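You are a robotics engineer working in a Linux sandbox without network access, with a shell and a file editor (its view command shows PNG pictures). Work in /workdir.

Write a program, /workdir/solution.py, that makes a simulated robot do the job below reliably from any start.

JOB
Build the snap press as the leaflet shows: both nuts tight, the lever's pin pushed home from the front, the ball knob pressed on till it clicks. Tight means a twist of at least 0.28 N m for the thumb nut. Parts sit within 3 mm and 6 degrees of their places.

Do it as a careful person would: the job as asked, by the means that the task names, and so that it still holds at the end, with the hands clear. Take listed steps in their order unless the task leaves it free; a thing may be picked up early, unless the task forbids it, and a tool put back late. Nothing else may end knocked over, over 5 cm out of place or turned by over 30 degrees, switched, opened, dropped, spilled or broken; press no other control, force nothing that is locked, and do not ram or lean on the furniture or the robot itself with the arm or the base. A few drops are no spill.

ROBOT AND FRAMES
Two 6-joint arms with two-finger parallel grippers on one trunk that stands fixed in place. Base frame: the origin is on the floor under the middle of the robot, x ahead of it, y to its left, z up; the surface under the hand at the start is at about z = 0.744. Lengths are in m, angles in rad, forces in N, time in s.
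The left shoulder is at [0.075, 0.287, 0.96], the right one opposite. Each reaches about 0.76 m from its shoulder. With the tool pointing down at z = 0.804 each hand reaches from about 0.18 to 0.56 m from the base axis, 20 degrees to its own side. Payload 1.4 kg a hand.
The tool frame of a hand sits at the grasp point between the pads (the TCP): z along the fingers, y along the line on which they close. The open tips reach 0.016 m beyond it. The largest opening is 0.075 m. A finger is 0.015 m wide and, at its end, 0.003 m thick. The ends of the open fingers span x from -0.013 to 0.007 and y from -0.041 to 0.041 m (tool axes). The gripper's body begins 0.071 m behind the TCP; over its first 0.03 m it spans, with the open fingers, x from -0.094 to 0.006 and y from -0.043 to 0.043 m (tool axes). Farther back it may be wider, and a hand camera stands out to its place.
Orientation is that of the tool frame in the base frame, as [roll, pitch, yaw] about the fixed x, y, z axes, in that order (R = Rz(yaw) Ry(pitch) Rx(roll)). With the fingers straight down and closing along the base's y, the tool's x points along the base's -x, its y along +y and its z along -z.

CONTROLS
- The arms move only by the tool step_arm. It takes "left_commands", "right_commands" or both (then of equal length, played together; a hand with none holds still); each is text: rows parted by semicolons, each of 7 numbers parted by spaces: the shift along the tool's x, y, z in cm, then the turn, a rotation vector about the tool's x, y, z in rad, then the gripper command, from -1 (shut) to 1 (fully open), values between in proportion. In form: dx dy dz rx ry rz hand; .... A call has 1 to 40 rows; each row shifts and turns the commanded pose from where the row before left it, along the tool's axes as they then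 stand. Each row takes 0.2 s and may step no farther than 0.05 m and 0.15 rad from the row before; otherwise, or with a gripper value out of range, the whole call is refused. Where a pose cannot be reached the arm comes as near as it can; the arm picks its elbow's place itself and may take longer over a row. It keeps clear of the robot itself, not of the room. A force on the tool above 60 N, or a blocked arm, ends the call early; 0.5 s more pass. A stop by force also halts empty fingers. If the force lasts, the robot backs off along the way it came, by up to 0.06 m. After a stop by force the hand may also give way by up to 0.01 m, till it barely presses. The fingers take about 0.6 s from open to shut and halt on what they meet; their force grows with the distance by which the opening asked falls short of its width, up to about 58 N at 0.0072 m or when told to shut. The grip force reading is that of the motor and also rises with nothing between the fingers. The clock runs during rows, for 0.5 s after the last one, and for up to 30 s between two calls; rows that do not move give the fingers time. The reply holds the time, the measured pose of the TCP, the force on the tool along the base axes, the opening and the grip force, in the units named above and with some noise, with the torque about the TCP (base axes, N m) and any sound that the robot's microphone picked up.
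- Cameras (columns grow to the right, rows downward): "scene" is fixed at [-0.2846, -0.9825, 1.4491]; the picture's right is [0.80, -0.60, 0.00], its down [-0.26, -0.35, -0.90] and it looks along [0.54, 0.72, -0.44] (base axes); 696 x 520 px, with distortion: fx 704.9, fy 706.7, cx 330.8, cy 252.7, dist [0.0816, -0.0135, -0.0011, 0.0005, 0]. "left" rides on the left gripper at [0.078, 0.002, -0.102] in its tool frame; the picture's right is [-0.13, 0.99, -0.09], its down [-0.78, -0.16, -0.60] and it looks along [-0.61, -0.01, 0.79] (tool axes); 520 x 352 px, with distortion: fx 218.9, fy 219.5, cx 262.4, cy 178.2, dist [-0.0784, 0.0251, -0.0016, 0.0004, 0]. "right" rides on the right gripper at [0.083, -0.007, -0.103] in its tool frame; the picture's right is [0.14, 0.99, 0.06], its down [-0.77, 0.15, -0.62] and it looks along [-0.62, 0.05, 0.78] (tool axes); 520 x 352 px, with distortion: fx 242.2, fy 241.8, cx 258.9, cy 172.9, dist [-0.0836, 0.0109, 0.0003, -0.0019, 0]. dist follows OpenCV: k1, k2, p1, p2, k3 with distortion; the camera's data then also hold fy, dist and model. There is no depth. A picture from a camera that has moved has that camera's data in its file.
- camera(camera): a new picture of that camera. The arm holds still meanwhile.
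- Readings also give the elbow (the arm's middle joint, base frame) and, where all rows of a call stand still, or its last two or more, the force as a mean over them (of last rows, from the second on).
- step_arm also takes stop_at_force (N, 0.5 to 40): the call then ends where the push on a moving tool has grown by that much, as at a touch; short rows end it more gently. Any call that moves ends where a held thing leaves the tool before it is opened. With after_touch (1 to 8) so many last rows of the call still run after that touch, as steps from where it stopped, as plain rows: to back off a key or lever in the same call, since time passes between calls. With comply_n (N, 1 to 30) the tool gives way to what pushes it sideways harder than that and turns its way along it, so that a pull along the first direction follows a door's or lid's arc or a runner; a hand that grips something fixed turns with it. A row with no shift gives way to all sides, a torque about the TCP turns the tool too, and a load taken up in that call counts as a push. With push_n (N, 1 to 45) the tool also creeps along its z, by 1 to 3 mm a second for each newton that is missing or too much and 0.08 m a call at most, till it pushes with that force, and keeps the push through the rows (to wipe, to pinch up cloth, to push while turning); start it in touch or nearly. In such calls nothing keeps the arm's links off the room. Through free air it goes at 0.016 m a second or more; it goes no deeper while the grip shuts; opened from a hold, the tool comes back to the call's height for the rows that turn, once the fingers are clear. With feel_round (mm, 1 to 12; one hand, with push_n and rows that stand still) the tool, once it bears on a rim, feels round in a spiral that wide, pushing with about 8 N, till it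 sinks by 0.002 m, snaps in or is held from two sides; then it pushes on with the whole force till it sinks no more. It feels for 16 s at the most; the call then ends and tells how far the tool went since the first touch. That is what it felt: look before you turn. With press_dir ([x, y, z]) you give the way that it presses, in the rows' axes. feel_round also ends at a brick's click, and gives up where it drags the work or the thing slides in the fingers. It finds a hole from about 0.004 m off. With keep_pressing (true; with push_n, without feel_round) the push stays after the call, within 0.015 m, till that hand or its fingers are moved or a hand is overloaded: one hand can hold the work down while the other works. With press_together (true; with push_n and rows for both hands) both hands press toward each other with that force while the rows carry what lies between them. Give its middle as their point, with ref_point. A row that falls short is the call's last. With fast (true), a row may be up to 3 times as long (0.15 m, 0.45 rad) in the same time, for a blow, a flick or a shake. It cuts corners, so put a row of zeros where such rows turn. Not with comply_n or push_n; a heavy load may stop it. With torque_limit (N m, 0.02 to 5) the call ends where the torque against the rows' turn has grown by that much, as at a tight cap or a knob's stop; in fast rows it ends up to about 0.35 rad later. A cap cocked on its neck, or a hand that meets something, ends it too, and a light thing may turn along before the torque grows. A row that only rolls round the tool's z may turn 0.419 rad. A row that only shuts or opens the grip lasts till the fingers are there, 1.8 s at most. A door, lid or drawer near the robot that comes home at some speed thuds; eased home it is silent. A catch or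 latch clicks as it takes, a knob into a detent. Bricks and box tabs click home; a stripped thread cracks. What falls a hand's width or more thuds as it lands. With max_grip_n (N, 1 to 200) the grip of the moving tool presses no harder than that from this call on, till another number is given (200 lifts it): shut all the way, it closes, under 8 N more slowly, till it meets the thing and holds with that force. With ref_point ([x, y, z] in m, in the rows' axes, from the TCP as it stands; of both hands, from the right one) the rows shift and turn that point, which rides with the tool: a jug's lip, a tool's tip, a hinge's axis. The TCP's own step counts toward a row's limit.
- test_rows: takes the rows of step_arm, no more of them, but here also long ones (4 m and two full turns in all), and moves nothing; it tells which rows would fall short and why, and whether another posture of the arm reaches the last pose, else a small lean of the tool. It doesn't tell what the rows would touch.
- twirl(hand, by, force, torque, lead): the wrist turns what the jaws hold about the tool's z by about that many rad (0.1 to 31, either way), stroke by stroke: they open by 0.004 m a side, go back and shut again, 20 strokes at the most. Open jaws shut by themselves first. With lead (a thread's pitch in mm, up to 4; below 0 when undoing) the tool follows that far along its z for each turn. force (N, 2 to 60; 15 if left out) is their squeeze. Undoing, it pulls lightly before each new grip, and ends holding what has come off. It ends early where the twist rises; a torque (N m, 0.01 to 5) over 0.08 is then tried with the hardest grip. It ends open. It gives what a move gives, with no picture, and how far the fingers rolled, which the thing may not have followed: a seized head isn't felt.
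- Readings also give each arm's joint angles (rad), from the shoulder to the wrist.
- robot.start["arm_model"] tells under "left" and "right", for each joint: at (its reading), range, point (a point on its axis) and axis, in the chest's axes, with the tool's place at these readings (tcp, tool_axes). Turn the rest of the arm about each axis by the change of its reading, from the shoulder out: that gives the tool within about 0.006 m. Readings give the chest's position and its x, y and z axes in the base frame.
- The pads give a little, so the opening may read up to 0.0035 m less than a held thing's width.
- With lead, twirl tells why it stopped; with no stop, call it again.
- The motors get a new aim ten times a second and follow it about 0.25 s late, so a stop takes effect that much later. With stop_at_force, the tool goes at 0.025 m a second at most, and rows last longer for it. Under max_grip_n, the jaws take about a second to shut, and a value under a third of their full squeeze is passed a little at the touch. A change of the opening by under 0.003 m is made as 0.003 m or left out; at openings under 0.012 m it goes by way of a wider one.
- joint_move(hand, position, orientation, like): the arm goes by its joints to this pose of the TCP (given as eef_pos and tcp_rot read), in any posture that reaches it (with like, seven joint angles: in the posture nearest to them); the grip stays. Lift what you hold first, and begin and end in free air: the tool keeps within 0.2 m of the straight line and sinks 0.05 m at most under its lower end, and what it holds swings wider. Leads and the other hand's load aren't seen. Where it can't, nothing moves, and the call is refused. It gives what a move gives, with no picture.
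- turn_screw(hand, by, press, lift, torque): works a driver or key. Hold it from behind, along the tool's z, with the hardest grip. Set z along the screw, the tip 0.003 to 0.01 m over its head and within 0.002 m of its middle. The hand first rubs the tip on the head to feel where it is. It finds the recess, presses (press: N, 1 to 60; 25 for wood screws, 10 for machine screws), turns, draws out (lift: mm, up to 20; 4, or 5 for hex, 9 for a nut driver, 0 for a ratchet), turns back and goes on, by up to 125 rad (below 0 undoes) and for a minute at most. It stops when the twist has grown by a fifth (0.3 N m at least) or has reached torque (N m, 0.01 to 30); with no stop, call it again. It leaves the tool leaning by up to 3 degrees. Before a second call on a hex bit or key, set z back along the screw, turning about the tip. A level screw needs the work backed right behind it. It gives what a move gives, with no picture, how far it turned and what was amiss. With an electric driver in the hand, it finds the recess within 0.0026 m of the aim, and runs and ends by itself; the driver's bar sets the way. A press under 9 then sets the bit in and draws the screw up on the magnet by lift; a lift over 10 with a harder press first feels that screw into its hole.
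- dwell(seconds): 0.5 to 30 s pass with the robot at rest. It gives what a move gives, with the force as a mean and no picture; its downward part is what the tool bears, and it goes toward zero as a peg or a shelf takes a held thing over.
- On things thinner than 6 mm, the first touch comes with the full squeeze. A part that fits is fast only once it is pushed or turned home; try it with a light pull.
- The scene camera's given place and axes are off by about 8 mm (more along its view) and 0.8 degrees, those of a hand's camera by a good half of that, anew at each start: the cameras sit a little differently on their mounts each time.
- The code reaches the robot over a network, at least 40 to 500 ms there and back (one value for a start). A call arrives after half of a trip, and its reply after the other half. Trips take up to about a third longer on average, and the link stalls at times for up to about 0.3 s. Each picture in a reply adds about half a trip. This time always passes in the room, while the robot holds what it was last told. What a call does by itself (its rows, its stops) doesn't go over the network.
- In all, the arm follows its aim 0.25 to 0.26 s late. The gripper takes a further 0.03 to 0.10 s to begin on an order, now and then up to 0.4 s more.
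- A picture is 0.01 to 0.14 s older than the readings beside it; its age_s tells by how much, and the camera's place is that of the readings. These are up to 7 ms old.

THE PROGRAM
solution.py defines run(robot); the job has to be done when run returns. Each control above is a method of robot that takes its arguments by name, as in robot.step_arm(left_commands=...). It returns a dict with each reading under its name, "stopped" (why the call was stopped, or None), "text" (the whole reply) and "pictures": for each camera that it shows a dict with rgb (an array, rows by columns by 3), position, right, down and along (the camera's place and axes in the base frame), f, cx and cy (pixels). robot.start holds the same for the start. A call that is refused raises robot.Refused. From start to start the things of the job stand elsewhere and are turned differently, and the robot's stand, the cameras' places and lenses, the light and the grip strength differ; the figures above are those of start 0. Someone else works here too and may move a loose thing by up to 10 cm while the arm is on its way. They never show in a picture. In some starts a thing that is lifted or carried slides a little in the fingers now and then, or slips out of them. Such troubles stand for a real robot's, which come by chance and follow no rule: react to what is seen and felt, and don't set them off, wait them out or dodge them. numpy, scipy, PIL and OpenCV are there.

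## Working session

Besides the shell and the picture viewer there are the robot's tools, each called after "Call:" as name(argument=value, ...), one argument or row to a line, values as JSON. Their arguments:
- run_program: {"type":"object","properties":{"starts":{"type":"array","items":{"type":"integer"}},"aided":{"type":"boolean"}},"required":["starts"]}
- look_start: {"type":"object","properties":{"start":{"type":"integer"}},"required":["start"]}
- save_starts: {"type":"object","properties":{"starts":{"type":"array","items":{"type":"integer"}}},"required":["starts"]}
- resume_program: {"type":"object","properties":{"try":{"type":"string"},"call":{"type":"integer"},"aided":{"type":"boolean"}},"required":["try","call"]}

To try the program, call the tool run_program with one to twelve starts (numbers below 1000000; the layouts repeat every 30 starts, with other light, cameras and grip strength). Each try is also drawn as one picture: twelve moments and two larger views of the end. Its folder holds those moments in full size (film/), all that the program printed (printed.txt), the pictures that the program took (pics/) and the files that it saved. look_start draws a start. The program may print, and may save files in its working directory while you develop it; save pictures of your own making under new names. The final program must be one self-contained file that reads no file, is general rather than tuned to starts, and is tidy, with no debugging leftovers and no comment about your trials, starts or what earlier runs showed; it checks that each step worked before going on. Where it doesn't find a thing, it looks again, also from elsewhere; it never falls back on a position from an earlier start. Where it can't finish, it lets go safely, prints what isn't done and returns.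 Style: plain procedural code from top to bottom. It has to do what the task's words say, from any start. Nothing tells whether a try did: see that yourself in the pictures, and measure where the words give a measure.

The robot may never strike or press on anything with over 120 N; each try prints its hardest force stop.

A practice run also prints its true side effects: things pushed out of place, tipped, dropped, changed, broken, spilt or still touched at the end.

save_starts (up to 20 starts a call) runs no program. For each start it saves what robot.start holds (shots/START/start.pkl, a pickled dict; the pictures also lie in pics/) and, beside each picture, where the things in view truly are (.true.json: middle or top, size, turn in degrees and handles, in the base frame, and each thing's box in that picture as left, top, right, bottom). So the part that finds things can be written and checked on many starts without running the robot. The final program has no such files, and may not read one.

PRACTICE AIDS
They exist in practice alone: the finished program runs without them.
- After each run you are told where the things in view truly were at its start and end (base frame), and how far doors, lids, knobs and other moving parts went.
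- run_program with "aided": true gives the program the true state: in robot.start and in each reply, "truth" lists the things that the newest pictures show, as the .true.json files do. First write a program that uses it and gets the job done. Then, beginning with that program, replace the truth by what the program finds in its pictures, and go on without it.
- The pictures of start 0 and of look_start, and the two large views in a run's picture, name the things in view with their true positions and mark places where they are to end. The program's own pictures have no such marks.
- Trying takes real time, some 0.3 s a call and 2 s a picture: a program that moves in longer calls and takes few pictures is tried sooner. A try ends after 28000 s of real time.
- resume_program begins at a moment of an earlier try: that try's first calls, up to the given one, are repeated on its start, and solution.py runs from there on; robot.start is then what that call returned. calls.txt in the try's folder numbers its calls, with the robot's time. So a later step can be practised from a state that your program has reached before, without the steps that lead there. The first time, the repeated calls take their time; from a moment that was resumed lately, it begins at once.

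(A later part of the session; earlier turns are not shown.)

```bash
cd /workdir; cat src/k_fitting.py src/l_nuts.py src/m_job.py
```

```text
# ---------------------------------------------------------------- fitting parts
# The joints stick and slip by more than the parts' clearance. So a part is leaned, set down short of
# its opening and dragged across it: its edge dips in, and the opening guides it.

PEGS = ('lower die', 'ram', 'lever', 'pin')
# These have entered if they go so deep under no more than such a push.
PRESS_FITS = {'pin': (0.005, 22), 'knob': (0.011, 8)}
LEAN = 5 * DEG
# The die table goes corner first, the knob downward: the lever would give way to any other side.
WAYS_ACROSS = {'die table': turn(EZ, (45, 135, 225, 315)), 'knob': turn(EZ, (75, 90, 105))}


def over_seat(name, offset, lean=(0, 0, 0)):
    return tool_for(name, seat_of(name) @ leading_end(name) @ pose(offset, lean) @ inverse(leading_end(name)))


def move_part(name, offset, lean=(0, 0, 0), force=None):
    hand, point = things[name]['hand'], (frame_of(name) @ leading_end(name))[:3, 3]
    glide(hand, over_seat(name, offset, lean), 0.004, None if force is None else torques_for(hand, point, seat_of(name)[:3, :3] @ force))
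    print('      ', (np.array(offset) * 1000).round(1), force, (offset_of(name) * 1000).round(1), rel(name)[3:].round(1), arms[hand]['force'])
    return offset_of(name)


def ways_across(name, mouth):
    """The directions in which a part can be dragged, each with its lean, the best first."""
    hand, kind = things[name]['hand'], kind_of(name)
    ways = WAYS_ACROSS.get(kind, ROUND[::2] if PINCHES[kind][0] is ROUND else TWO_WAYS)[:, :3, 0]
    leans = np.cross(EZ, ways) * (LEAN if kind in PEGS else -LEAN)
    joints = joints_wanted(hand, over_seat(name, mouth * EZ, leans))
    gaps = gaps_of(hand, joints, arms[hand]['width'], [name])[0].min(1)
    in_plane = np.abs(ways @ (inverse(things[name]['frame'])[:3, 1]))
    order = np.argsort(in_plane - 10 * np.minimum(room_to_move(joints), 0.1) - 300 * np.minimum(gaps, 0.003))
    return [(ways[k], leans[k]) for k in order[:4] if k == order[0] or room_to_move(joints[k]) > -0.05]


def drag_in(name, mouth, way, lean, hands):
    side, hover = np.cross(EZ, way), (mouth + 0.004) * EZ - 0.003 * way
    move_part(name, offset_of(name) * (1, 1, 0) + (mouth + 0.008) * EZ, lean, np.zeros(3))
    move_part(name, hover + 0.002 * EZ, lean)
    watch(name, hands)
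    for _ in range(6):
        miss = move_part(name, hover, lean) - hover
        if abs(miss @ side) < 0.0006 and length(miss) < 0.002:
            break
    aside = np.zeros(3)
    for step in range(9):
        offset = move_part(name, (mouth - 0.001) * EZ + (step - 3) * MM * way + aside, lean, 0.45 * step * way - 2.5 * EZ)
        aside -= 0.5 * side * (offset @ side)
        if offset[2] < mouth - 0.004 or offset @ way > 0.003:
            break
    if length(offset[:2]) > 0.005:
        return False
    if name in PRESS_FITS:
        depth, most = PRESS_FITS[name]
        return press_in(name, mouth - depth, most)
    return start_thread(name, mouth) if kind_of(name) == 'nut' else sink(name, mouth - 0.009, 3)


def sink(name, level, tries):
    """Lowers a part that has found its opening, rocking it and pressing harder where it sticks."""
    offset, stuck = offset_of(name), 0
    centre, lowest = np.clip(offset[:2], -0.001, 0.001), offset[2]
    while offset[2] > level + 0.002 and stuck < tries:
        rock = min(stuck, 3) * np.array([np.cos(2.4 * stuck), np.sin(2.4 * stuck), (-1) ** stuck])
        offset = move_part(name, (*centre, max(level, offset[2] - 0.015)), rock * DEG, rock * (0.4, 0.4, 0) - 1.5 * stuck * EZ)
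        stuck, lowest = (0, offset[2]) if offset[2] < lowest - 0.0015 else (stuck + 1, lowest)
    return stuck < tries


def press_in(name, level, most):
    """Pushes a tight part in as far as a level or a click, rocking it and pushing harder where it sticks."""
    offset, push = offset_of(name), 4
    for step in range(30):
        if offset[2] < level or push > most or length(offset[:2]) > (0.014 if name == 'knob' else 0.006) or things[name]['fast']:
            break
        rock = 1.2 * DEG * np.array([np.cos(2.4 * step), np.sin(2.4 * step), (-1) ** step]) * (offset[2] > 0.003)
        before, offset = offset, move_part(name, (offset[2] - 0.002) * EZ, rock, -push * np.r_[offset[:2] / 0.1, 1])
        push += 3 * (offset[2] > before[2] - 0.001)
    return offset[2] < level or things[name]['fast']


def call_other_eye(name, mouths):
    """Brings the other hand's camera to where the part goes in; gives the hands that see it."""
    hand, form = things[name]['hand'], things[name]['shape']
    other = OTHER[hand]
    points = apply(seat_of(name) @ shift(z=mouths[-1] + 0.008), form['rim'][form['rim'][:, 2] < form['low'][2] + 20, :3] * MM)
    tools = over_seat(name, np.outer(np.linspace(0, mouths[0] + 0.02, 4), EZ))
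    beside = joints_wanted(hand, np.array([*tools, backed_off(tools[0], 0.035)]))
    view = viewpoint(other, points, 0.12 + form['high'][1] * 0.5 * MM, [camera_frame(hand)], [name], beside)
    if view is None:
        return [hand]
    go(other, view)
    return [hand, other]


def insert(name):
    """Brings a held part over its seat and into each opening on its way; gives the hands that see it."""
    hand, mouths, outside = things[name]['hand'], np.array(SEATS[name][2]) * things[name]['size'] * MM, not is_engaged(name)
    things[name]['tried'].append(over_seat(name, np.zeros(3)))
    park(OTHER[hand])
    if outside:
        go(hand, joints_wanted(hand, over_seat(name, (mouths[0] + 0.018) * EZ)))
    hands = [hand, OTHER[hand]] if name == 'pin' else call_other_eye(name, mouths)
    watch(name, hands)
    if outside:
        move_part(name, (mouths[0] + 0.008) * EZ)
    for mouth in mouths[kind_of(name) in ('spring', 'guide bar'):]:
        ways = ways_across(name, mouth)
        for attempt in range(7):
            if attempt == 6 or not sink(name, mouth + 0.008, 6):
                draw_back(name)
                raise Trouble('the %s does not go in' % name)
            if not attempt and offset_of(name)[2] < mouth - 0.006 or drag_in(name, mouth, *ways[attempt % len(ways)], hands):
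                break
        print('entered', name, attempt + 1)
    return hands


def draw_back(name):
    move_part(name, offset_of(name) * (1, 1, 0) + (SEATS[name][2][0] + 20) * MM * EZ, force=EZ)


# ---------------------------------------------------------------- the nuts

TIGHT = 0.28
PITCH = 1.25
STEP = 7.5
STROKE = turn(EZ, -np.arange(0, 600, STEP))


def widest_stroke(name, holds):
    """Of the holds (hand, grasp, width), the hand that turns a nut farthest at one go, and its tool poses in the seat's frame."""
    strokes = []
    for hand, grasp, width in holds:
        tools = STROKE @ grasp
        costs = cost_of(name, hand, seat_of(name) @ tools, np.full(len(tools), width + 3 * JAW_PLAY), 0.02 * EZ)
        for limit in (1.2, 5):
            for run in np.split(np.arange(len(tools)), np.flatnonzero(costs > limit)):
                if len(run) > 3:
                    strokes.append((len(run) / limit * (limit + 0.8 - costs[run[1:]].mean()) / limit, hand, tools[run[1:]]))
    if not strokes:
        raise Trouble('no hand can turn the ' + name)
    return max(strokes, key=lambda stroke: stroke[0])[1:]


def start_thread(name, mouth):
    """Turns a nut on a little and tries it with a light pull."""
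    for angle in (0, -15, -30):
        low = move_part(name, (mouth - 0.002) * EZ, angle * DEG * EZ, -2.5 * EZ)
    high = move_part(name, low + 0.004 * EZ, -30 * DEG * EZ, 2 * EZ)
    return high[2] < low[2] + 0.0022 and length(high[:2]) < 0.004


def tighten(name):
    """Runs a nut down with a grip that slips on it once it is snug, then twists it tight with the full grip."""
    hand, tools = widest_stroke(name, [(hand, *hold) for hand in HANDS for hold in zip(*grasps_of(name, hand)[:2])])
    arm, size, snug = arms[hand], things[name]['size'] * MM, False
    width, height = 28 * size, max(offset_of(name)[2], 0)
    print('tighten', name, hand, len(tools), round(np.arccos(-tools[0, 2, 2]) / DEG), round(height * 1000, 1))
    park(OTHER[hand])
    arm['opening'] = width + 3 * JAW_PLAY
    go(hand, joints_wanted(hand, backed_off(seat_of(name) @ shift(z=height) @ tools[0], 0.035)))
    look(hand)
    for _ in range(int(12 * 360 / STEP / (len(tools) - 1))):
        stroke = seat_of(name) @ shift(z=max(height, 0) + 0.001) @ tools
        glide(hand, stroke[0], 0.006)
        set_jaws(hand, 0 if snug else width - 0.003)
        if snug and arm['width'] < width - 0.005:
            break
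        for part in np.array_split(stroke[1:], len(stroke) - 1 if snug else 1):
            kept_hold = follow(hand, joints_wanted(hand, part), np.zeros(6))
            height -= len(part) * STEP / 360 * PITCH * size
            twist = arm['torque'][2]
            print('      stroke %.1f mm %.2f Nm' % (height * 1000, twist), arm['width'], arm['squeeze'], arm['force'])
            if twist > 2 * TIGHT:
                break
        if snug and twist > 2 * TIGHT:
            things[name]['fast'] = True
            break
        set_jaws(hand, width + 3 * JAW_PLAY)
        follow(hand, joints_wanted(hand, stroke[::-1]))
        snug = twist > 0.6 * TIGHT or height < -0.0015 or not kept_hold
    withdraw(hand, width + 3 * JAW_PLAY)
    find_in_seat(name, [look(hand, ['base', 'head'])])


# ---------------------------------------------------------------- the job


def set_in(name):
    take(name)
    hands = insert(name)
    sink(name, 0, 8)
    move_part(name, offset_of(name) - 0.002 * EZ, force=-2 * EZ)
    watch(name, hands)
    if np.max(np.abs(offset_of(name) + 0.002 * EZ) - (0.004, 0.004, 0.006)) > 0 and len(things[name]['tried']) % 3:
        draw_back(name)
        raise Trouble('the %s does not go home' % name)
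    find_in_seat(name, let_go(name, hands))


def screw_on(name):
    if things[name]['hand'] or things[name]['lost'] or not is_engaged(name):
        take(name)
        hand = things[name]['hand']
        _, tools = widest_stroke(name, [(hand, inverse(things[name]['frame']), arms[hand]['width'])])
        things[name]['frame'] = inverse(tools[max(len(tools) // 2 - 2, 0)])
        if not find_in_seat(name, let_go(name, insert(name))):
            raise Trouble('the %s is not to be seen on its stud' % name)
    tighten(name)


def line_up(lever):
    """Moves the lever, looking after each move, till its hole is in line with those of the clevis."""
    aim = np.zeros(3)
    for _ in range(8):
        move_part(lever, aim, force=np.zeros(3))
        watch(lever, HANDS)
        miss = offset_of(lever) * (0, 1, 1)
        print('   place', rel(lever).round(1))
        if length(miss) < 0.0006:
            break
        aim -= 0.4 * np.clip(miss, -0.002, 0.002)


def hinge(lever, pin):
    """One hand holds the lever in the clevis while the other pushes the pin home."""
    take(pin)
    if not (is_engaged(lever) and is_engaged(pin) and offset_of(pin)[2] < 0.015):
        if is_engaged(pin):
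            draw_back(pin)
        take(lever)
        if not things[pin]['hand']:
            take(pin)
        if not things[lever]['hand']:
            raise Trouble('the lever and its pin do not come to hand together')
        insert(lever)
        sink(lever, 0, 4)
        go(things[pin]['hand'], joints_wanted(things[pin]['hand'], over_seat(pin, 0.045 * EZ)))
        line_up(lever)
        insert(pin)
    for most in (28, 44):
        press_in(pin, -0.01, most)
        move_part(pin, offset_of(pin) * EZ, force=np.zeros(3))
        watch(pin, HANDS)
        print('   pressed', rel(pin).round(1))
        if offset_of(pin)[2] > 0.015:
            raise Trouble('the pin does not pass the lever')
        if offset_of(pin)[2] < 0.0005:
            break
    shots = sum((let_go(name, [things[name]['hand']]) for name in (pin, lever) if things[name]['hand']), [])
    find_in_seat(pin, shots)
    find_in_seat(lever, shots)


def bore_evidence(shot, frames):
    """How much a picture speaks for each frame of the knob, by a dark spot where its bore would be; 0 where it does not show."""
    seen_as = inverse(shot['camera']) @ frames
    points = apply(seen_as, np.vstack([radius * spokes(0, EZ) for radius in (0.003, 0.007)]))
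    pixels = points[..., :2] / points[..., 2:] * shot['f'] + CANVAS / 2
    bore, rim = np.split(np.log(np.maximum(sample(shot['rgb'], pixels)[..., 0], 0) + 5), 2, 1)
    hidden = depth_behind(shot['camera'][:3, 3], frames[:, :3, 3], shot['grippers'], 3) > 0
    facing = (unit(seen_as[:, :3, 3]) * seen_as[:, :3, 2]).sum(1) > 0.35
    return (np.percentile(rim, 25, 1) - np.percentile(bore, 75, 1) - 0.15) * (facing & ~hidden & sample(shot['valid'], pixels).all(1))


def find_bore(name):
    """Shows a knob that may have rolled to the other hand's camera, till its bore is seen."""
    hand, thing = things[name]['hand'], things[name]
    turns = scaled(shift(z=13.8) @ pose(rotvec=Rotation.random(6000, 0).as_rotvec()) @ shift(z=-13.8), thing['size'])
    evidence = bore_evidence(look(hand), frame_of(name) @ turns)
    for roll in (90, -90, 0, 60, -60):
        if evidence.max() > 0.2:
            break
        park(OTHER[hand])
        go(hand, joints_for(hand, shift(0.42, 0, 1.04) @ pointing(-50 * np.sign(FOOT[hand][1]), 85, roll)))
        view = viewpoint(OTHER[hand], (frame_of(name) @ turns[np.argsort(-evidence)[:600]] @ shift(z=-0.003))[:, :3, 3], 0.13)
        if view is not None:
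            go(OTHER[hand], view)
            evidence += bore_evidence(look(OTHER[hand]), frame_of(name) @ turns)
    print('bore', evidence.max().round(2), np.round(np.arccos(turns[evidence.argmax(), 2, 2]) / DEG), (evidence == 0).mean().round(2))
    thing['frame'] = thing['frame'] @ turns[(evidence + 0.03 * turns[:, 2, 2]).argmax()]
    loosen(name, doubt_of(1, 1, 4, 4))


def knob_swing():
    return (inverse(seat_of('lever')) @ frame_of('knob'))[0, 3]


def press_on(name):
    """Presses the knob on till it clicks, and leaves the lever in the middle of its sideways play."""
    if 'taken from' in things[name] and not is_engaged(name):
        if not things[name]['hand']:
            pick_up(name, hold_for(name))
        find_bore(name)
    take(name)
    hand, hands = things[name]['hand'], insert(name)
    clicked = press_in(name, -0.012, 44) and things[name]['fast']
    move_part(name, offset_of(name) * EZ, force=np.zeros(3))
    if not clicked:
        draw_back(name)
        raise Trouble('the knob does not click')
    aim = arms[hand]['tool']
    for _ in range(6):
        watch(name, hands)
        print('   swing %.1f' % (knob_swing() * 1000))
        if abs(knob_swing()) < 0.001:
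            break
        aim = pose(-np.clip(0.7 * knob_swing(), -0.003, 0.003) * seat_of('lever')[:3, 0]) @ aim
        glide(hand, aim, 0.004, np.zeros(6))
    loosen('lever', LEVER_PLAY)
    find_in_seat(name, let_go(name, hands))


def is_done(name):
    thing = things[name]
    seated = not thing['lost'] and not thing['hand'] and is_engaged(name) and offset_of(name)[2] < (0.003 if kind_of(name) in ('head', 'nut') else 0.002)
    return seated and (thing['fast'] or kind_of(name) not in ('nut', 'knob')) and (name != 'knob' or abs(knob_swing()) < 0.0025)


def carry_out(step, *names):
    """Repeats a step till its parts are seen in their seats."""
    for _ in range(9):
        try:
            empty_hands(names)
            for other in SEATS:
                if things[other]['lost']:
                    seek(other)
            if all(map(is_done, names)):
                for name in names:
                    print('DONE', name, rel(name).round(1))
                    believe_on(name, *SEATS[name][:2], doubt_of(0.3, 0.3, 2, 2) if name == 'lever' else doubt_of(0.3, 0.3, 0.3, 0.3))
                    things[name]['built'] = True
                return
            step(*names)
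        except Trouble as trouble:
            print('Trying again:', trouble)
    raise Trouble('the %s cannot be fitted' % names[-1])


def stand_clear(hand):
    try:
        for name in held_by(hand):
            if is_engaged(name):
                let_go(name, [])
            else:
                set_aside(name)
        park(hand)
    except (Trouble, state['robot'].Refused) as trouble:
        print('The %s hand is not clear: %s' % (hand, trouble))


STEPS = [(set_in, name) for name in list(SEATS)[:8]] + [(screw_on, 'nut 1'), (screw_on, 'nut 2'), (hinge, 'lever', 'pin'), (press_on, 'knob')]


def run(robot):
    begin(robot)
    try:
        survey()
        for step in STEPS:
            carry_out(*step)
        print('The press is built.')
    except (Trouble, robot.Refused) as trouble:
        print('Stopped:', trouble)
        print('Not fitted:', ', '.join(name for name in SEATS if not things.get(name, {}).get('built')))
    if 'base' in things:
        stand_clear('right')
        stand_clear('left')
```

```bash
cd /workdir; for f in lib.py ed.py ev.py seg.sh resume.sh driver.py build.py mm.py nuts.py; do echo "=== $f"; cat tools/$f; done; ls runs | tail -15
```

```text
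=== lib.py
"""dev: loads the source parts into one namespace"""
import glob,pickle,sys,time,os
for _f in sorted(glob.glob('/workdir/src/*.py')): exec(compile(open(_f).read(),_f,'exec'))
np.set_printoptions(precision=3,suppress=True,linewidth=200)
def tile(ims,n,path='/workdir/view/a.png'):
    ims=list(ims)
    while len(ims)%n: ims.append(ims[0]*0)
    cv2.imwrite(path,np.vstack([np.hstack(ims[i:i+n]) for i in range(0,len(ims),n)]))
def survey_shots(i): return pickle.load(open('/workdir/survey/%d.pkl'%i,'rb'))
def readpose(r,h): return pose(r[h+'_eef_pos'],Rotation.from_euler('xyz',r[h+'_tcp_rot']).as_rotvec())
def campose(p):
    M=np.eye(4); u,_,v=np.linalg.svd(np.c_[p['right'],p['down'],p['along']]); M[:3,:3]=u@v; M[:3,3]=p['position']; return M
def truth_of(S):
    out=[]
    for p in S:
        for t in p.get('truth') or []:
            if not any(o['name']==t['name'] and np.linalg.norm(np.subtract(o['centre'],t['centre']))<0.01 for o in out): out.append(t)
    return out
def draw(shot,k=2,names=None,extra=None):
    im=cv2.resize(np.uint8(np.clip(shot['rgb'][:,:,::-1],0,255)),None,fx=k,fy=k,interpolation=cv2.INTER_CUBIC)
    def dots(u,col):
        for a in u: cv2.circle(im,tuple(np.round(((a+.5)*k-.5)*8).astype(int).tolist()),5,col,-1,cv2.LINE_AA,3)
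    for n in (present() if names is None else names):
        t=things[n]; e=visible_edges(shot,t['shape']['edges'],frame_of(n),t['size'],all_bodies())
        if len(e): dots(outline(e,inverse(shot['camera'])@frame_of(n),t['size'],shot['f'])[1],(0,255,255) if shot['seen'].get(n,1)>0.4 else (255,0,255))
    if extra is not None: dots(extra,(255,255,0))
    return np.ascontiguousarray(im[::-1,::-1])
class Fake: pass
def fake_begin(S):
    r=Fake(); r.start=dict(S[0]['state'],pictures={'left':S[0],'right':S[1]}); begin(r)
def plot(series,w=520,h=260,title=''):
    im=np.full((h,w,3),255,np.uint8); lo=min(np.min(y) for y,_,_ in series); hi=max(np.max(y) for y,_,_ in series)+1e-9
    cv2.line(im,(0,int(h-10-(0-lo)/(hi-lo)*(h-20))),(w,int(h-10-(0-lo)/(hi-lo)*(h-20))),(220,220,220))
    for y,c,t in series:
        P=np.c_[np.linspace(5,w-5,len(y)),h-10-(np.array(y)-lo)/(hi-lo)*(h-20)].astype(np.int32); cv2.polylines(im,[P],False,[(0,0,255),(0,160,0),(255,0,0),(200,0,200),(0,170,220),(0,0,0)][c],t,cv2.LINE_AA)
    cv2.putText(im,'%s %.1f..%.1f'%(title,lo,hi),(4,12),0,.45,(0,0,0)); return im
import json
def ckpt(run,n):
    a,t,s=pickle.load(open('/workdir/runs/%s/c%d.pkl'%(run,n),'rb')); arms.clear(); arms.update(a); things.clear(); things.update(t); state.update(s)
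    for k,t in things.items(): t['shape']=SHAPES[kind_of(k)]
def picture(path):
    p=json.load(open(path[:-4]+'.json')); p['rgb']=cv2.imread(path)[:,:,::-1]; return p
def loadshot(run,n):
    d=pickle.load(open('/workdir/runs/%s/s%04d.pkl'%(run,n),'rb')); arms.clear(); arms.update(d['arms']); things.clear(); things.update(d['things']); state.update(spread=np.float64(d['spread'])+1e-11*np.eye(len(d['spread'])),readings=d['readings'])
    for k,t in things.items(): t['shape']=SHAPES[kind_of(k)]
    s=develop(d['hand'],d['picture']); s['grippers']=gripper_solids('left')+gripper_solids('right'); s['was']=d['seen']; return s
def replay(run,c,ns):
    """loads checkpoint c and gives the saved shots ns with cameras by that belief"""
    D=[pickle.load(open(f,'rb')) for f in sorted(glob.glob('/workdir/runs/%s/s0*.pkl'%run)+glob.glob('/workdir/runs/%s/s1*.pkl'%run)) if int(f[-8:-4]) in ns]
    ckpt(run,c); out=[]; now=state['readings']
    for d in D: take_readings(d['readings']); out.append(develop(d['hand'],d['picture']))
    take_readings(now); refit(out,['base']); return out
def dots(s,names,k=.6):
    im=cv2.resize(np.uint8(np.clip(s['rgb'][:,:,::-1],0,255)),None,fx=k,fy=k,interpolation=cv2.INTER_AREA)
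    for nm in names:
        _,px,_,ok=outline(things[nm]['shape']['edges'],inverse(s['camera'])@frame_of(nm),things[nm]['size'],s['f'])
        for u in px[ok]: cv2.circle(im,tuple(np.clip(u*k,-9,999).astype(int).tolist()),0,(0,0,255),-1)
    return np.ascontiguousarray(im[::-1,::-1])
=== ed.py
import glob
def sub(a,b,count=1):
    hits=[f for f in sorted(glob.glob('/workdir/src/*.py')) if a in open(f).read()]
    n=sum(open(f).read().count(a) for f in hits)
    if n!=count: print('!! %d matches: %s'%(n,a[:70])); return
    for f in hits: s=open(f).read(); open(f,'w').write(s.replace(a,b))
def func(text):
    """replaces the top-level function of the same name"""
    import re
    text=text.strip('\n')+'\n\n\n'; name=re.match(r'def (\w+)',text).group(1)
    for f in sorted(glob.glob('/workdir/src/*.py')):
        s=open(f).read(); m=re.search(r'^def %s\(.*?(?=^\S|\Z)'%name,s,re.S|re.M)
        if m: open(f,'w').write(s[:m.start()]+text+s[m.end():]); return
    print('!! no function',name)
=== ev.py
"""ev.py RUN : one line of events per start"""
import sys,glob,re
for d in sorted(glob.glob('/workdir/runs/%s*'%sys.argv[1])):
    o=[]; n=0; pl=0
    for l in open(d+'/log.txt'):
        l=re.sub(r' +',' ',l.strip()).replace('[ ','[').replace(' ]',']'); w=l.split()
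        if not w: continue
        if w[0]=='look': n=w[1]
        elif w[0]=='CHECKPOINT': o.append('|%s@%s'%(''.join(x[:2] for x in w[3:-1]) or 'end',w[1]))
        elif w[0]=='pick':
            if float(w[-3])>3.5 or w[-1]!='0' or w[1]=='head': o.append('%s%s%.0f%s'%(w[1][:2],w[-4][0].upper(),float(w[-3]),'s'+w[-1] if w[-1]!='0' else ''))
        elif w[0]=='aside': o.append('>')
        elif w[0]=='draw': o.append('DRAW%s'%n+('inf' if 'inf' in l else ''))
        elif w[0]=='entered':
            if w[-1]!='1': o.append('e'+w[1][:2]+w[-1])
        elif w[0]=='Trying': o.append('!%s(%s)'%(n,l[18:]))
        elif w[0]=='confirm':
            v=[float(x) for x in re.search(r'\[(.*?)\]',l).group(1).split()]
            if not v or max(v)+sum(v)/len(v)<.88: o.append('?%s%s'%(w[1][:2],n))
        elif w[0]=='find_near': o.append('F'+w[1][:2])
        elif w[0]=='slid?': o.append('slid')
        elif w[0]=='hand': o.append('HANDOVER%s'%n)
        elif w[0]=='place': o.append('.')
        elif w[0]=='pressed': o.append('p'+w[3])
        elif w[0] in('STOPPED','CRASH','BUILT'): o.append(w[0])
        elif re.match(r'\[\d+\]$',w[0]) and 'snap' not in l and 'left the tool' in l: o.append('~')
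        elif re.match(r'\[\d+\]$',w[0]) and 'snap' not in l:
            m=re.search(r'\(row \d+: (.*?)[;(]',l); o.append(w[0]+(m.group(1)[-22:] if m else re.sub(r'stopped in row.*?: ','',l[len(w[0]):])[:45]))
    s=' '.join(o); s=re.sub(r'(\|\w+@\d+ )+(?=\|)','',s).replace('. ','.')
    print(d[14:],s[:int(sys.argv[2]) if len(sys.argv)>2 else 900])
=== seg.sh
#!/bin/bash
# seg.sh RUN FROM TO [width] : log lines between two call numbers
awk -v a=$2 -v b=$3 '{ if ($1=="look"||$1=="CHECKPOINT") n=$2; if (n>b) exit; if (n>=a) print }' /workdir/runs/$1/log.txt | sed -E 's/ +/ /g; s/\[ /[/g; s/ \]/]/g; s/(\.[0-9][0-9])[0-9]{1,}/\1/g; s/\. / /g; s/\.\]/]/g; s/-0 /0 /g' | cut -c1-${4:-100}
=== resume.sh
#!/bin/bash
# resume.sh RUN CALL FROM TO : writes a dev solution.py that goes on from a checkpoint with STEPS[FROM:TO]
cat > /workdir/solution.py <<F
import sys; sys.path.insert(0,'/workdir/tools')
from hx import *
def run(robot):
    restore(robot,'$1',$2); work($3,$4)
F
=== driver.py
import sys; sys.path.insert(0,'/workdir/tools')
from hx import *
def run(robot):
    begin(Rob(robot)); work(None,99)
=== build.py
"""build.py [OUT] : joins src/*.py into a stand-alone file without the development prints"""
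import glob,re,sys,ast
KEEP=("'Trying again","'Stopped","'Not fitted","'The ")
out=[]
for f in sorted(glob.glob('/workdir/src/*.py')):
    lines=[]
    for l in open(f).read().strip('\n').split('\n'):
        t=l.strip()
        if t.startswith('print(') and not t[6:].startswith(KEEP): continue
        if "'jolted'" in t or t.endswith('# dev'): continue
        lines.append(l)
    out.append('\n'.join(lines))
s='\n\n\n'.join(out)+'\n'
ast.parse(s); assert 'rel(' not in s
open(sys.argv[1] if len(sys.argv)>1 else '/workdir/solution.py','w').write(s)
print(len(s.split('\n')),'lines')
=== mm.py
"""mm.py RUN scale cols [crop x0,y0,x1,y1] n n n : montage of annotated pictures"""
import sys,glob,cv2,numpy as np
run,k,cols=sys.argv[1],float(sys.argv[2]),int(sys.argv[3]); a=sys.argv[4:]; crop=None; ims=[]
for x in a:
    if ',' in x: crop=eval(x); continue
    if '_start' in x: run=x; continue
    f=min(glob.glob('/workdir/runs/%s/a[0-9]*.jpg'%run),key=lambda f:abs(int(f[-9:-5])-int(x))) if x.isdigit() else '/workdir/runs/%s/%s'%(run,x); im=cv2.imread(f)
    if crop: im=im[crop[1]:crop[3],crop[0]:crop[2]]
    im=cv2.resize(im,None,fx=k,fy=k,interpolation=cv2.INTER_AREA if k<1 else cv2.INTER_CUBIC); cv2.putText(im,x,(3,13),0,.45,(0,255,0)); ims.append(im)
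while len(ims)%cols: ims.append(ims[0]*0)
cv2.imwrite('/workdir/view/a.png',np.vstack([np.hstack(ims[i:i+cols]) for i in range(0,len(ims),cols)]))
=== nuts.py
import glob,re,sys,numpy as np
def nums(s): return np.array([float(x) for x in s.split()])
for d in sorted(sum((glob.glob('/workdir/runs/%s*'%a) for a in sys.argv[1:]),[])):
    cur=None; rows=[]; out=[]
    for l in open(d+'/log.txt'):
        if l.startswith('CHECKPOINT'):
            cur='nut' in l and l.split()[4]; rows=[]
            if cur: out.append('N%s:'%cur)
        if not cur: continue
        m=re.findall(r'\[(.*?)\]',l)
        if l.startswith('       [') and len(m)==5:
            r=[nums(x) for x in m]; rows.append(r)
            if r[1][2]>1.5 and len(rows)>4:
                dr=[x for x in rows[:-4] if x[1][2]==-2.5][-9:]; lo=rows[-2]
                out.append('%.0f>%.1f(%d,r%.1f)+%.1f/%.0f'%(max(x[2][2] for x in dr),lo[2][2],len(dr),np.hypot(*lo[2][:2]),r[2][2]-lo[2][2],r[4][2])); rows=[]
        if l.startswith('entered'): out.append('OK')
    print(d[14:].replace('_start',''),' '.join(out)[:420])
038_start55
038_start59
039_start0
040_start30
040_start35
040_start37
040_start39
040_start40
040_start43
040_start44
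040_start45
040_start46
040_start49
040_start50
040_start53
```

```bash
cd /workdir; cat tools/hx.py; cp -r src /tmp/src_040; python tools/ev.py 040 700; nproc; free -g | head -2
```

```text
"""dev harness: counts calls, saves annotated pictures and checkpoints"""
import os; os.environ['OMP_NUM_THREADS']='1'
import lib
from lib import *
_log=open('log.txt','w',1); say=print
def print(*a): say(*a,file=_log)
lib.print=print
class Rob:
    def __init__(s,r,n=0): s.r=r; s.n=n; s.start=r.start; s.Refused=r.Refused; s.truth={}; s.last=None
    def __getattr__(s,k):
        f=getattr(s.r,k)
        def g(**a):
            o=f(**a); s.n+=1; s.last=o
            for t in o.get('truth') or []: s.truth[t['name']]=t
            if k!='camera':
                ex=[l for l in o['text'].split('\n') if l and 'joints allow' not in l and not l.startswith(('time','left_','right_','chest','stops so far','head pan'))]
                if ex or o['stopped']: print('   [%d]'%s.n,o['stopped'] or '',' | '.join(ex)[:300])
            return o
        return g
_look=lib.look
QUIET=[0]
def look(hand,names=None):
    s=_look(hand,names); n=state['robot'].n
    pickle.dump(dict(hand=hand,picture=state['robot'].last['pictures'][hand],readings=state['readings'],arms=arms,spread=np.float32(state['spread']),things={k:{a:b for a,b in t.items() if a!='shape'} for k,t in things.items()},seen=s['seen']),open('s%04d.pkl'%n,'wb'))
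    if things: cv2.imwrite('a%04d%s.jpg'%(n,hand[0]),draw(s,2),[1,88])
    if not QUIET[0]: print('   look',n,hand[0],' '.join('%s%.0f%s'%(k[:2],v*100,'!'*int(s['jolted'][k])) for k,v in s['seen'].items()))
    return s
lib.look=look
def save(tag=''):
    n=state['robot'].n; print('CHECKPOINT',n,tag,'t=%.0f'%state['readings']['time'])
    pickle.dump((arms,{k:{a:b for a,b in t.items() if a!='shape'} for k,t in things.items()},{k:v for k,v in state.items() if k not in('robot','shots')}),open('c%d.pkl'%n,'wb'))
def restore(robot,run,n):
    a,t,s=pickle.load(open('/workdir/runs/%s/c%d.pkl'%(run,n),'rb')); arms.clear(); arms.update(a); things.clear(); things.update(t); state.update(s,robot=Rob(robot,n))
    for k,t in things.items(): t['shape']=SHAPES[kind_of(k)]
    [t.setdefault('fast',False) for t in things.values()]; things['base']['built']=True
    old=[arms[h]['read'] for h in HANDS]
    if 'left_eef_pos' in robot.start: take_readings(robot.start)
    print('restored; differs',[np.round(length(o[:3,3]-arms[h]['read'][:3,3])*1000,1) for o,h in zip(old,HANDS)])
TN={'die table':'die table','fence':'edge fence','guide bar':'guide bar','head':'press head','lever':'press lever','knob':'ball knob','rack':'pin rack','peg board':'peg board','parts board':'parts board','spring':'return spring','nut':'thumb nut','lower die':'lower die','pin':'pivot pin','ram':'ram'}
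def rel(name):
    """pose of a thing against its seat, mm and degrees"""
    d=difference(inverse(seat_of(name))@frame_of(name),pose()); return np.r_[d[:3]*1000,d[3:]/DEG].round(2)
lib.rel=rel; lib.save=save
def work(first,last):
    t0=time.time()
    try:
        if first is None: survey()
        for k,step in list(enumerate(STEPS))[first:last]:
            save('%d %s'%(k,step[-1])); carry_out(*step)
        if last>=len(STEPS): say('BUILT'); print('BUILT'); stand_clear('right'); stand_clear('left')
    except Trouble as e: say(e); print('STOPPED',e); save('stop'); stand_clear('right'); stand_clear('left')
    except Exception:
        import traceback; say(traceback.format_exc()[-300:]); print('CRASH',traceback.format_exc())
    save('end'); say(round(time.time()-t0))
040_start30 ?gu20 |dita@20 Fgu Fgu Fgu Fgu |sp2@193 ?sp235 |he@313 heL6 > heL3 > heL0 |nu2@510 !522(left arm finds no free way) ?nu551 [572] heard: thud, thud ?nu709 ?nu713 Fnu ?nu713 ?nu715 ?nu757 ?nu761 Fnu ?nu767 Fnu ?nu767 ?nu769 Fnu ?nu769 ?nu771 !774(nut 2 is not where it was) ?nu780 Fnu ?nu782 ?nu784 ?nu826 ?nu830 Fnu ?nu832 ~ ~ ?nu873 ?nu877 Fnu ?nu879 ?nu881 ?nu923 ?nu927 Fnu ?nu930 ?nu933 ~ ?nu960 ?nu964 Fnu ?nu966 ?nu1013 STOPPED |end@1014
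040_start35 ?fe20 |dita@20 Ffe ?fe27 Ffe diL5 > |fe@120 ~ !128(fence slipped out) Ffe ~ !145(fence slipped out) Ffe > |guba@301 ~ !313(guide bar slipped out) Fgu |he@397 heL1 ehe3 |pi@718 .p0.3 |kn@814 BUILT |end@867
040_start37 |dita@20 diL6 > heL3 > diR5 |fe@137 feR3s14 |he@347 heL1 |nu2@510 slid slid slid slid slid slid slid slid slid slid !586(nut 2 does not go in) slid slid slid slid slid slid [607]uld meet the other arm [608]uld meet the other arm [609]uld meet the other arm [610]uld meet the other arm [611]uld meet the other arm [612]uld meet the other arm [613]uld meet the other arm [614]joint 4 at its end  [615]uld meet the other arm slid slid [618]uld meet the other arm [619]joint 4 at its end  [620]joint 4 at its end  [621]joint 4 at its end  [622]uld meet the other arm [623]uld meet the other arm [624]uld meet the other arm [625]uld meet the other arm [626]uld meet the other arm slid slid [629]uld meet t
040_start39 |dita@20 Fdi diL5 > |fe@125 feR4s10 > |he@342 heL1 |nu2@489 enu2 |pi@655 Fpi Fle ...p1.1 p2.4 |kn@788 BUILT |end@840
040_start40 ?le20 |dita@20 Fle diL7 > diR4 |fe@124 feR5 > feR5 ~ !155(fence slipped out) Ffe Ffe feL19 !178(fingers missed the fence) Ffe Ffe feL19 > > > > > > !311(fence does not come to hand) > > > > > > !410(fence does not come to hand) > > > > > > !510(fence does not come to hand) > > > > > slid > !609(fence does not come to hand) > > > > > > !708(fence does not come to hand) > > > > > > !809(fence does not come to hand) > > > > !864(fence is not where it was) STOPPED |end@865 > [867]joint 4 at its end  |end@867
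040_start43 ?kn20 |dita@20 Fkn Fkn heL3 > diL5 > |fe@141 feR6s17 > !169(fence is not where it was) Ffe > > |he@417 heL0 ehe2 |nu2@578 !581(nut 2 is not where it was) Fnu ?nu588 Fnu ~ |pi@801 .p1.p0.6 |kn@917 ekn2 BUILT |end@995
040_start44 |fe@89 feR3s17 > |ra@286 era2 |he@333 heL1 |pi@666 [667]joint 4 at its end  !666(left arm was stopped) !686(lever is not where it was) Fle Fle leL18 !707(lever is not where it was) Fle ........p-0.7 |kn@824 BUILT |end@876
040_start45 |dita@20 heL3 > |fe@110 feR4 > |he@330 heL0 |nu2@485 enu2 !546(left arm finds no free way) !546(left arm finds no free way) !546(left arm finds no free way) !546(left arm finds no free way) ~ |pi@685 Fpi ........p0.2 |kn@805 BUILT |end@852
040_start46 |dita@20 diL5 > |fe@110 efe2 |he@331 heL1 |pi@700 ........!857(pin does not go in) [870]joint 4 at its end  !857(right arm was stopped) .epi3 p0.3 p1.4 [996] the arm was blocked; the commanded pose is n [997] the arm was blocked; the commanded pose is n [998] the arm was blocked; the commanded pose is n p1.4 |kn@1005 BUILT |end@1066
040_start49 ?di20 |dita@20 Fdi ?di27 Fdi ?di32 Fdi Fdi Fdi Fdi ?di49 Fdi diLinf !57(rasp reaches the die table) Fdi Fdi Fdi Fdi Fdi !79(die table is not to be seen) Fdi Fdi ?di92 Fdi ?di96 Fdi diLinf !100(rasp reaches the die table) Fdi ?di106 Fdi ?di108 Fdi ?di110 Fdi Fdi !123(die table is not to be seen) Fdi Fdi ?di137 Fdi diLinf !142(rasp reaches the die table) Fdi ?di149 Fdi Fdi Fdi Fdi diLinf !168(rasp reaches the die table) Fdi diLinf !174(rasp reaches the die table) Fdi Fdi diLinf !182(rasp reaches the die table) Fdi Fdi Fdi diLinf !194(rasp reaches the die table) STOPPED |end@195
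040_start50 |dita@20 diL6 > |sp1@159 ?sp201 |ra@288 slid slid slid slid slid !316(ram does not go home) era2 |he@348 heL0 ~ !360(head slipped out) Fhe heL1 |nu1@420 enu2 |nu2@528 slid slid |pi@690 slid > > .p0.1 |kn@825 ekn2 BUILT |end@986
040_start53 ?le20 |dita@20 Fle Fdi heL3 > DRAW52 Fdi diL5 > |he@372 heR1 slid slid |nu2@558 slid slid slid slid slid slid !645(nut 2 does not go in) !713(nut 2 does not go in) !771(nut 2 does not go in) slid enu6 ?nu1036 |pi@1036 ..slid p-1.4 !1146(fingers missed the pin) |kn@1154 BUILT |end@1208
2
               total        used        free      shared  buff/cache   available
Mem:               3           0           3           0           0           3
```

```bash
cd /workdir; python tools/nuts.py 040; tools/seg.sh 040_start37 510 560 110 | head -60
```

```text
04030 N1: 12>11.5(9,r1.6)+-1.1/-7 OK N2: 13>12.8(9,r2.0)+1.8/-0 OK
04035 N1: 13>8.8(9,r0.7)+-0.8/-2 OK N2: 11>8.7(9,r0.7)+-0.5/-5 OK
04037 N1: 13>11.3(9,r0.6)+-1.5/-5 OK N2: 13>5.6(6,r15.6)+7.4/0 7>0.8(2,r3.1)+4.8/-1
04039 N1: 12>8.4(9,r1.0)+0.0/-5 OK N2: 12>8.2(9,r0.9)+-0.2/-3 OK
04040 
04043 N1: 12>8.4(9,r1.6)+0.2/-7 OK N2: 12>9.9(9,r0.8)+0.2/-5 OK
04044 N1: 12>8.1(9,r0.4)+0.8/-7 OK N2: 12>9.7(9,r1.1)+-0.4/-7 OK
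04045 N1: 11>7.6(9,r1.1)+-0.4/-5 OK N2: 13>9.0(9,r0.6)+-0.5/-6 OK
04046 N1: 13>8.8(9,r0.4)+0.0/-1 OK N2: 13>8.8(9,r0.2)+0.4/-7 OK
04049 
04050 N1: 11>7.3(9,r0.1)+0.7/-5 OK N2: 12>8.6(7,r2.2)+0.1/-4 OK
04053 N1: 12>9.5(9,r1.3)+1.0/-5 OK N2: 6>-1.8(2,r7.4)+10.3/1 1>-1.5(1,r6.4)+11.6/0 12>7.9(9,r3.0)+0.3/-4 5>-3.0(2,r6.7)+9.8/1 4>-3.0(1,r9.1)+10.4/0 2>-2.6(2,r8.9)+10.3/-1 3>-3.9(2,r9.7)+10.4/-0 2>-3.3(3,r9.2)+12.5/-0 0>-5.5(1,r9.9)+10.9/0 8>-4.3(6,r9.9)+10.4/0 2>-4.1(2,r10.5)+10.8/0 -0>4.9(2,r4.5)+6.5/0 12>8.6(9,r1.4)+0.0/-4 OK
 look 510 l he69
confirm nut 1 [0.58] [0.2 0 2.3 0.4 0.6 -0]
DONE nut 1 [0.2 0 2.3 0.4 0.6 -0]
CHECKPOINT 510 9 nut 2 t=847
pick nut 2 right 0.2 skew 0
 look 513 r ba72 sp61 pe73 ra75 nu68 lo51 pi75 gu68 di64 kn78
 look 515 r ba76 sp60 pe74 ra77 nu61 fe64 kn72
 look 518 r ba79 pe72 ra78 nu55 kn67
grip nut 2 right w 26.8 25.7 s 0.95 [-1.4 0.2 -0.8]
 look 522 r ba79 fe73 sp61 nu66
carry nut 2 0.1
 look 525 r ba61 he51 di74 fe80 sp68 gu76 nu64 nu70
 look 526 l ba62 he55 sp79 gu78 ra81 nu76
 [0 0 18.5] None [-0.8 -0.3 17.3] [-0.1 0.1 -0.2] [3.6 1.3 0.6]
 [-0.8 -0.3 18.5] [0 0 0] [-0.9 -1.4 17.4] [4.7 0.2 -0] [1.1 0.9 -0.2]
 [0 -3 16.5] None [-1.4 -3.7 15.3] [4.6 0.2 0] [1.6 0.7 0.1]
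 look 530 r ba68 he55 di75 fe81 sp78 gu71 nu70
 look 531 l ba53 he58 sp76 gu75 ra80 nu61
 [0 -3 14.5] None [0.3 -3.8 14.3] [4.9 0.2 -0.1] [0.8 0.9 -0.1]
 [0 -3 9.5] [0 0 -2.5] [-1 -4.9 11.4] [5 -0.2 -0] [1.4 -0.2 4.3]
 [0.5 -2 9.5] [0 0.45 -2.5] [0.7 -3.7 13.1] [5.2 -0.1 -0] [-0.1 -0.1 0.9]
 [0.1 -1 9.5] [0 0.9 -2.5] [1 -3.5 12.8] [5 -0.1 -0] [-1.8 -0.9 3.6]
 [-0.4 0 9.5] [0 1.35 -2.5] [1.2 -3.1 12.9] [5.1 -0.2 -0.2] [-1.1 -1.5 5.3]
 [-1 1 9.5] [0 1.8 -2.5] [0.1 12.2 11.8] [7.1 -0.5 1.1] [-1.1 -1.8 3.7]
 [0.1 12.2 18.5] [0 0 0] [2.5 11 19.1] [-4.8 0 0.1] [-0.4 -0.2 0.4]
 [0 3 16.5] None [-0.3 3.5 14.4] [-5.2 0.4 0.2] [1.9 1 1.1]
 look 540 r ba65 he53 di66 fe82 gu71 nu27
slid? nut 2 0.24
slid? nut 2 0.19
 look 541 l ba55 he56 sp79 gu78 ra84 nu57
 [0 3 14.5] None [2.9 -2.7 13.6] [-5.3 0.2 -0.1] [-0.6 -1.2 -0.6]
 [0 3 14.5] None [1.4 -3.4 14] [-5.4 0.2 -0.3] [0.2 -2 -1.1]
 [0 3 14.5] None [2.4 -2.5 13.8] [-5.4 0 -0.4] [-0.9 -2.7 -1.6]
 [0 3 14.5] None [2.6 -2.5 14.2] [-5.6 0.2 -0.4] [-0.3 -2.2 -1.1]
 [0 3 14.5] None [2 -2.3 14.4] [-5.6 0 -0.6] [0.3 -2.8 -0.7]
 [0 3 14.5] None [2 -2.5 14.8] [-5.6 0 -0.4] [-0.1 -2.1 -0.9]
 [0 3 9.5] [0 0 -2.5] [0.9 -3.1 12.2] [-5.7 -0.2 -0.4] [1.7 -1.4 3.6]
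 [0 0 8.5] [0 0 -2.5] [0.6 0.6 9.3] [-0.2 -0.3 0.3] [2 0.6 1.5]
 [0 0 8.5] [0 0 -2.5] [-7 2.8 9.8] [0.2 1.1 -14.1] [-0.6 0.7 2]
 [0 0 8.5] [0 0 -2.5] [-15.3 2.9 5.6] [-1 2.8 -28.8] [-2.2 -0.9 1]
 [-15.3 2.9 9.6] [0 0 2] [-16.7 2.9 13] [0 0.3 -29.6] [1.3 0.9 0]
 [-16.7 2.9 18.5] [0 0 0] [-17.1 6.7 21.1] [4.7 2.1 0.4] [-1.2 -1.6 -0.6]
 [1.5 -2.6 16.5] None [0.3 4.9 19.3] [5.1 2 0.5] [-1.4 -1 -0.6]
 look 555 r ba67 he51 di74 fe84 sp79 gu71 nu17
slid? nut 2 0.24
slid? nut 2 0.22
 look 556 l ba61 he56 sp78 gu77 ra84 nu62!
 [1.5 -2.6 14.5] None [-1.7 3.8 15.3] [4.9 2.4 0.6] [1 0.7 0.2]
 [1.5 -2.6 14.5] None [0.6 0.9 16.6] [4.8 2.3 0.5] [-1.1 -0.8 -0.1]
 [1.5 -2.6 14.5] None [1 -0.2 16] [4.8 2.4 0.3] [0 -1.2 0.1]
 [1.5 -2.6 14.5] None [1.2 -0.4 16.1] [4.8 2.4 0.3] [-0.2 0.3 0.8]
 [1.5 -2.6 14.5] None [0.3 -1 13.3] [4.4 3 0.2] [-0.3 0.1 0.1]
 [1.5 -2.6 14.5] None [1.2 -0.3 13.5] [4.6 2.7 0.2] [2.5 -0.1 -0.7]
 [1.5 -2.6 9.5] [0 0 -2.5] [-2.5 -3.2 7.2] [4.1 3.4 0.1] [0.2 0.1 -0.8]
 [2.6 -0.8 9.5] [-0.22 0.39 -2.5] [1.8 0.5 4.3] [4.2 3.3 0.1] [-0.3 -1.3 -0.3]
 [0 0 8.5] [0 0 -2.5] [-2.4 -2.2 0.3] [-0.4 1.1 0.4] [1.7 1.8 -0.8]
 [0 0 8.5] [0 0 -2.5] [-4.1 -1 1.1] [-0.5 1.1 -14.8] [0.1 -0.3 -0.1]
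 [0 0 8.5] [0 0 -2.5] [-3.1 -0.1 0.8] [-0.3 0.9 -29.4] [-0.8 -1.4 -1.2]
 [-3.1 -0.1 4.8] [0 0 2] [-2 3.4 5.6] [0.5 0 -29.8] [0.2 -0.3 -0.8]
 [-2 3.4 18.5] [0 0 0] [1 7 21.3] [-3.5 -3.4 -0.3] [-0.1 -0.5 -0.3]
```

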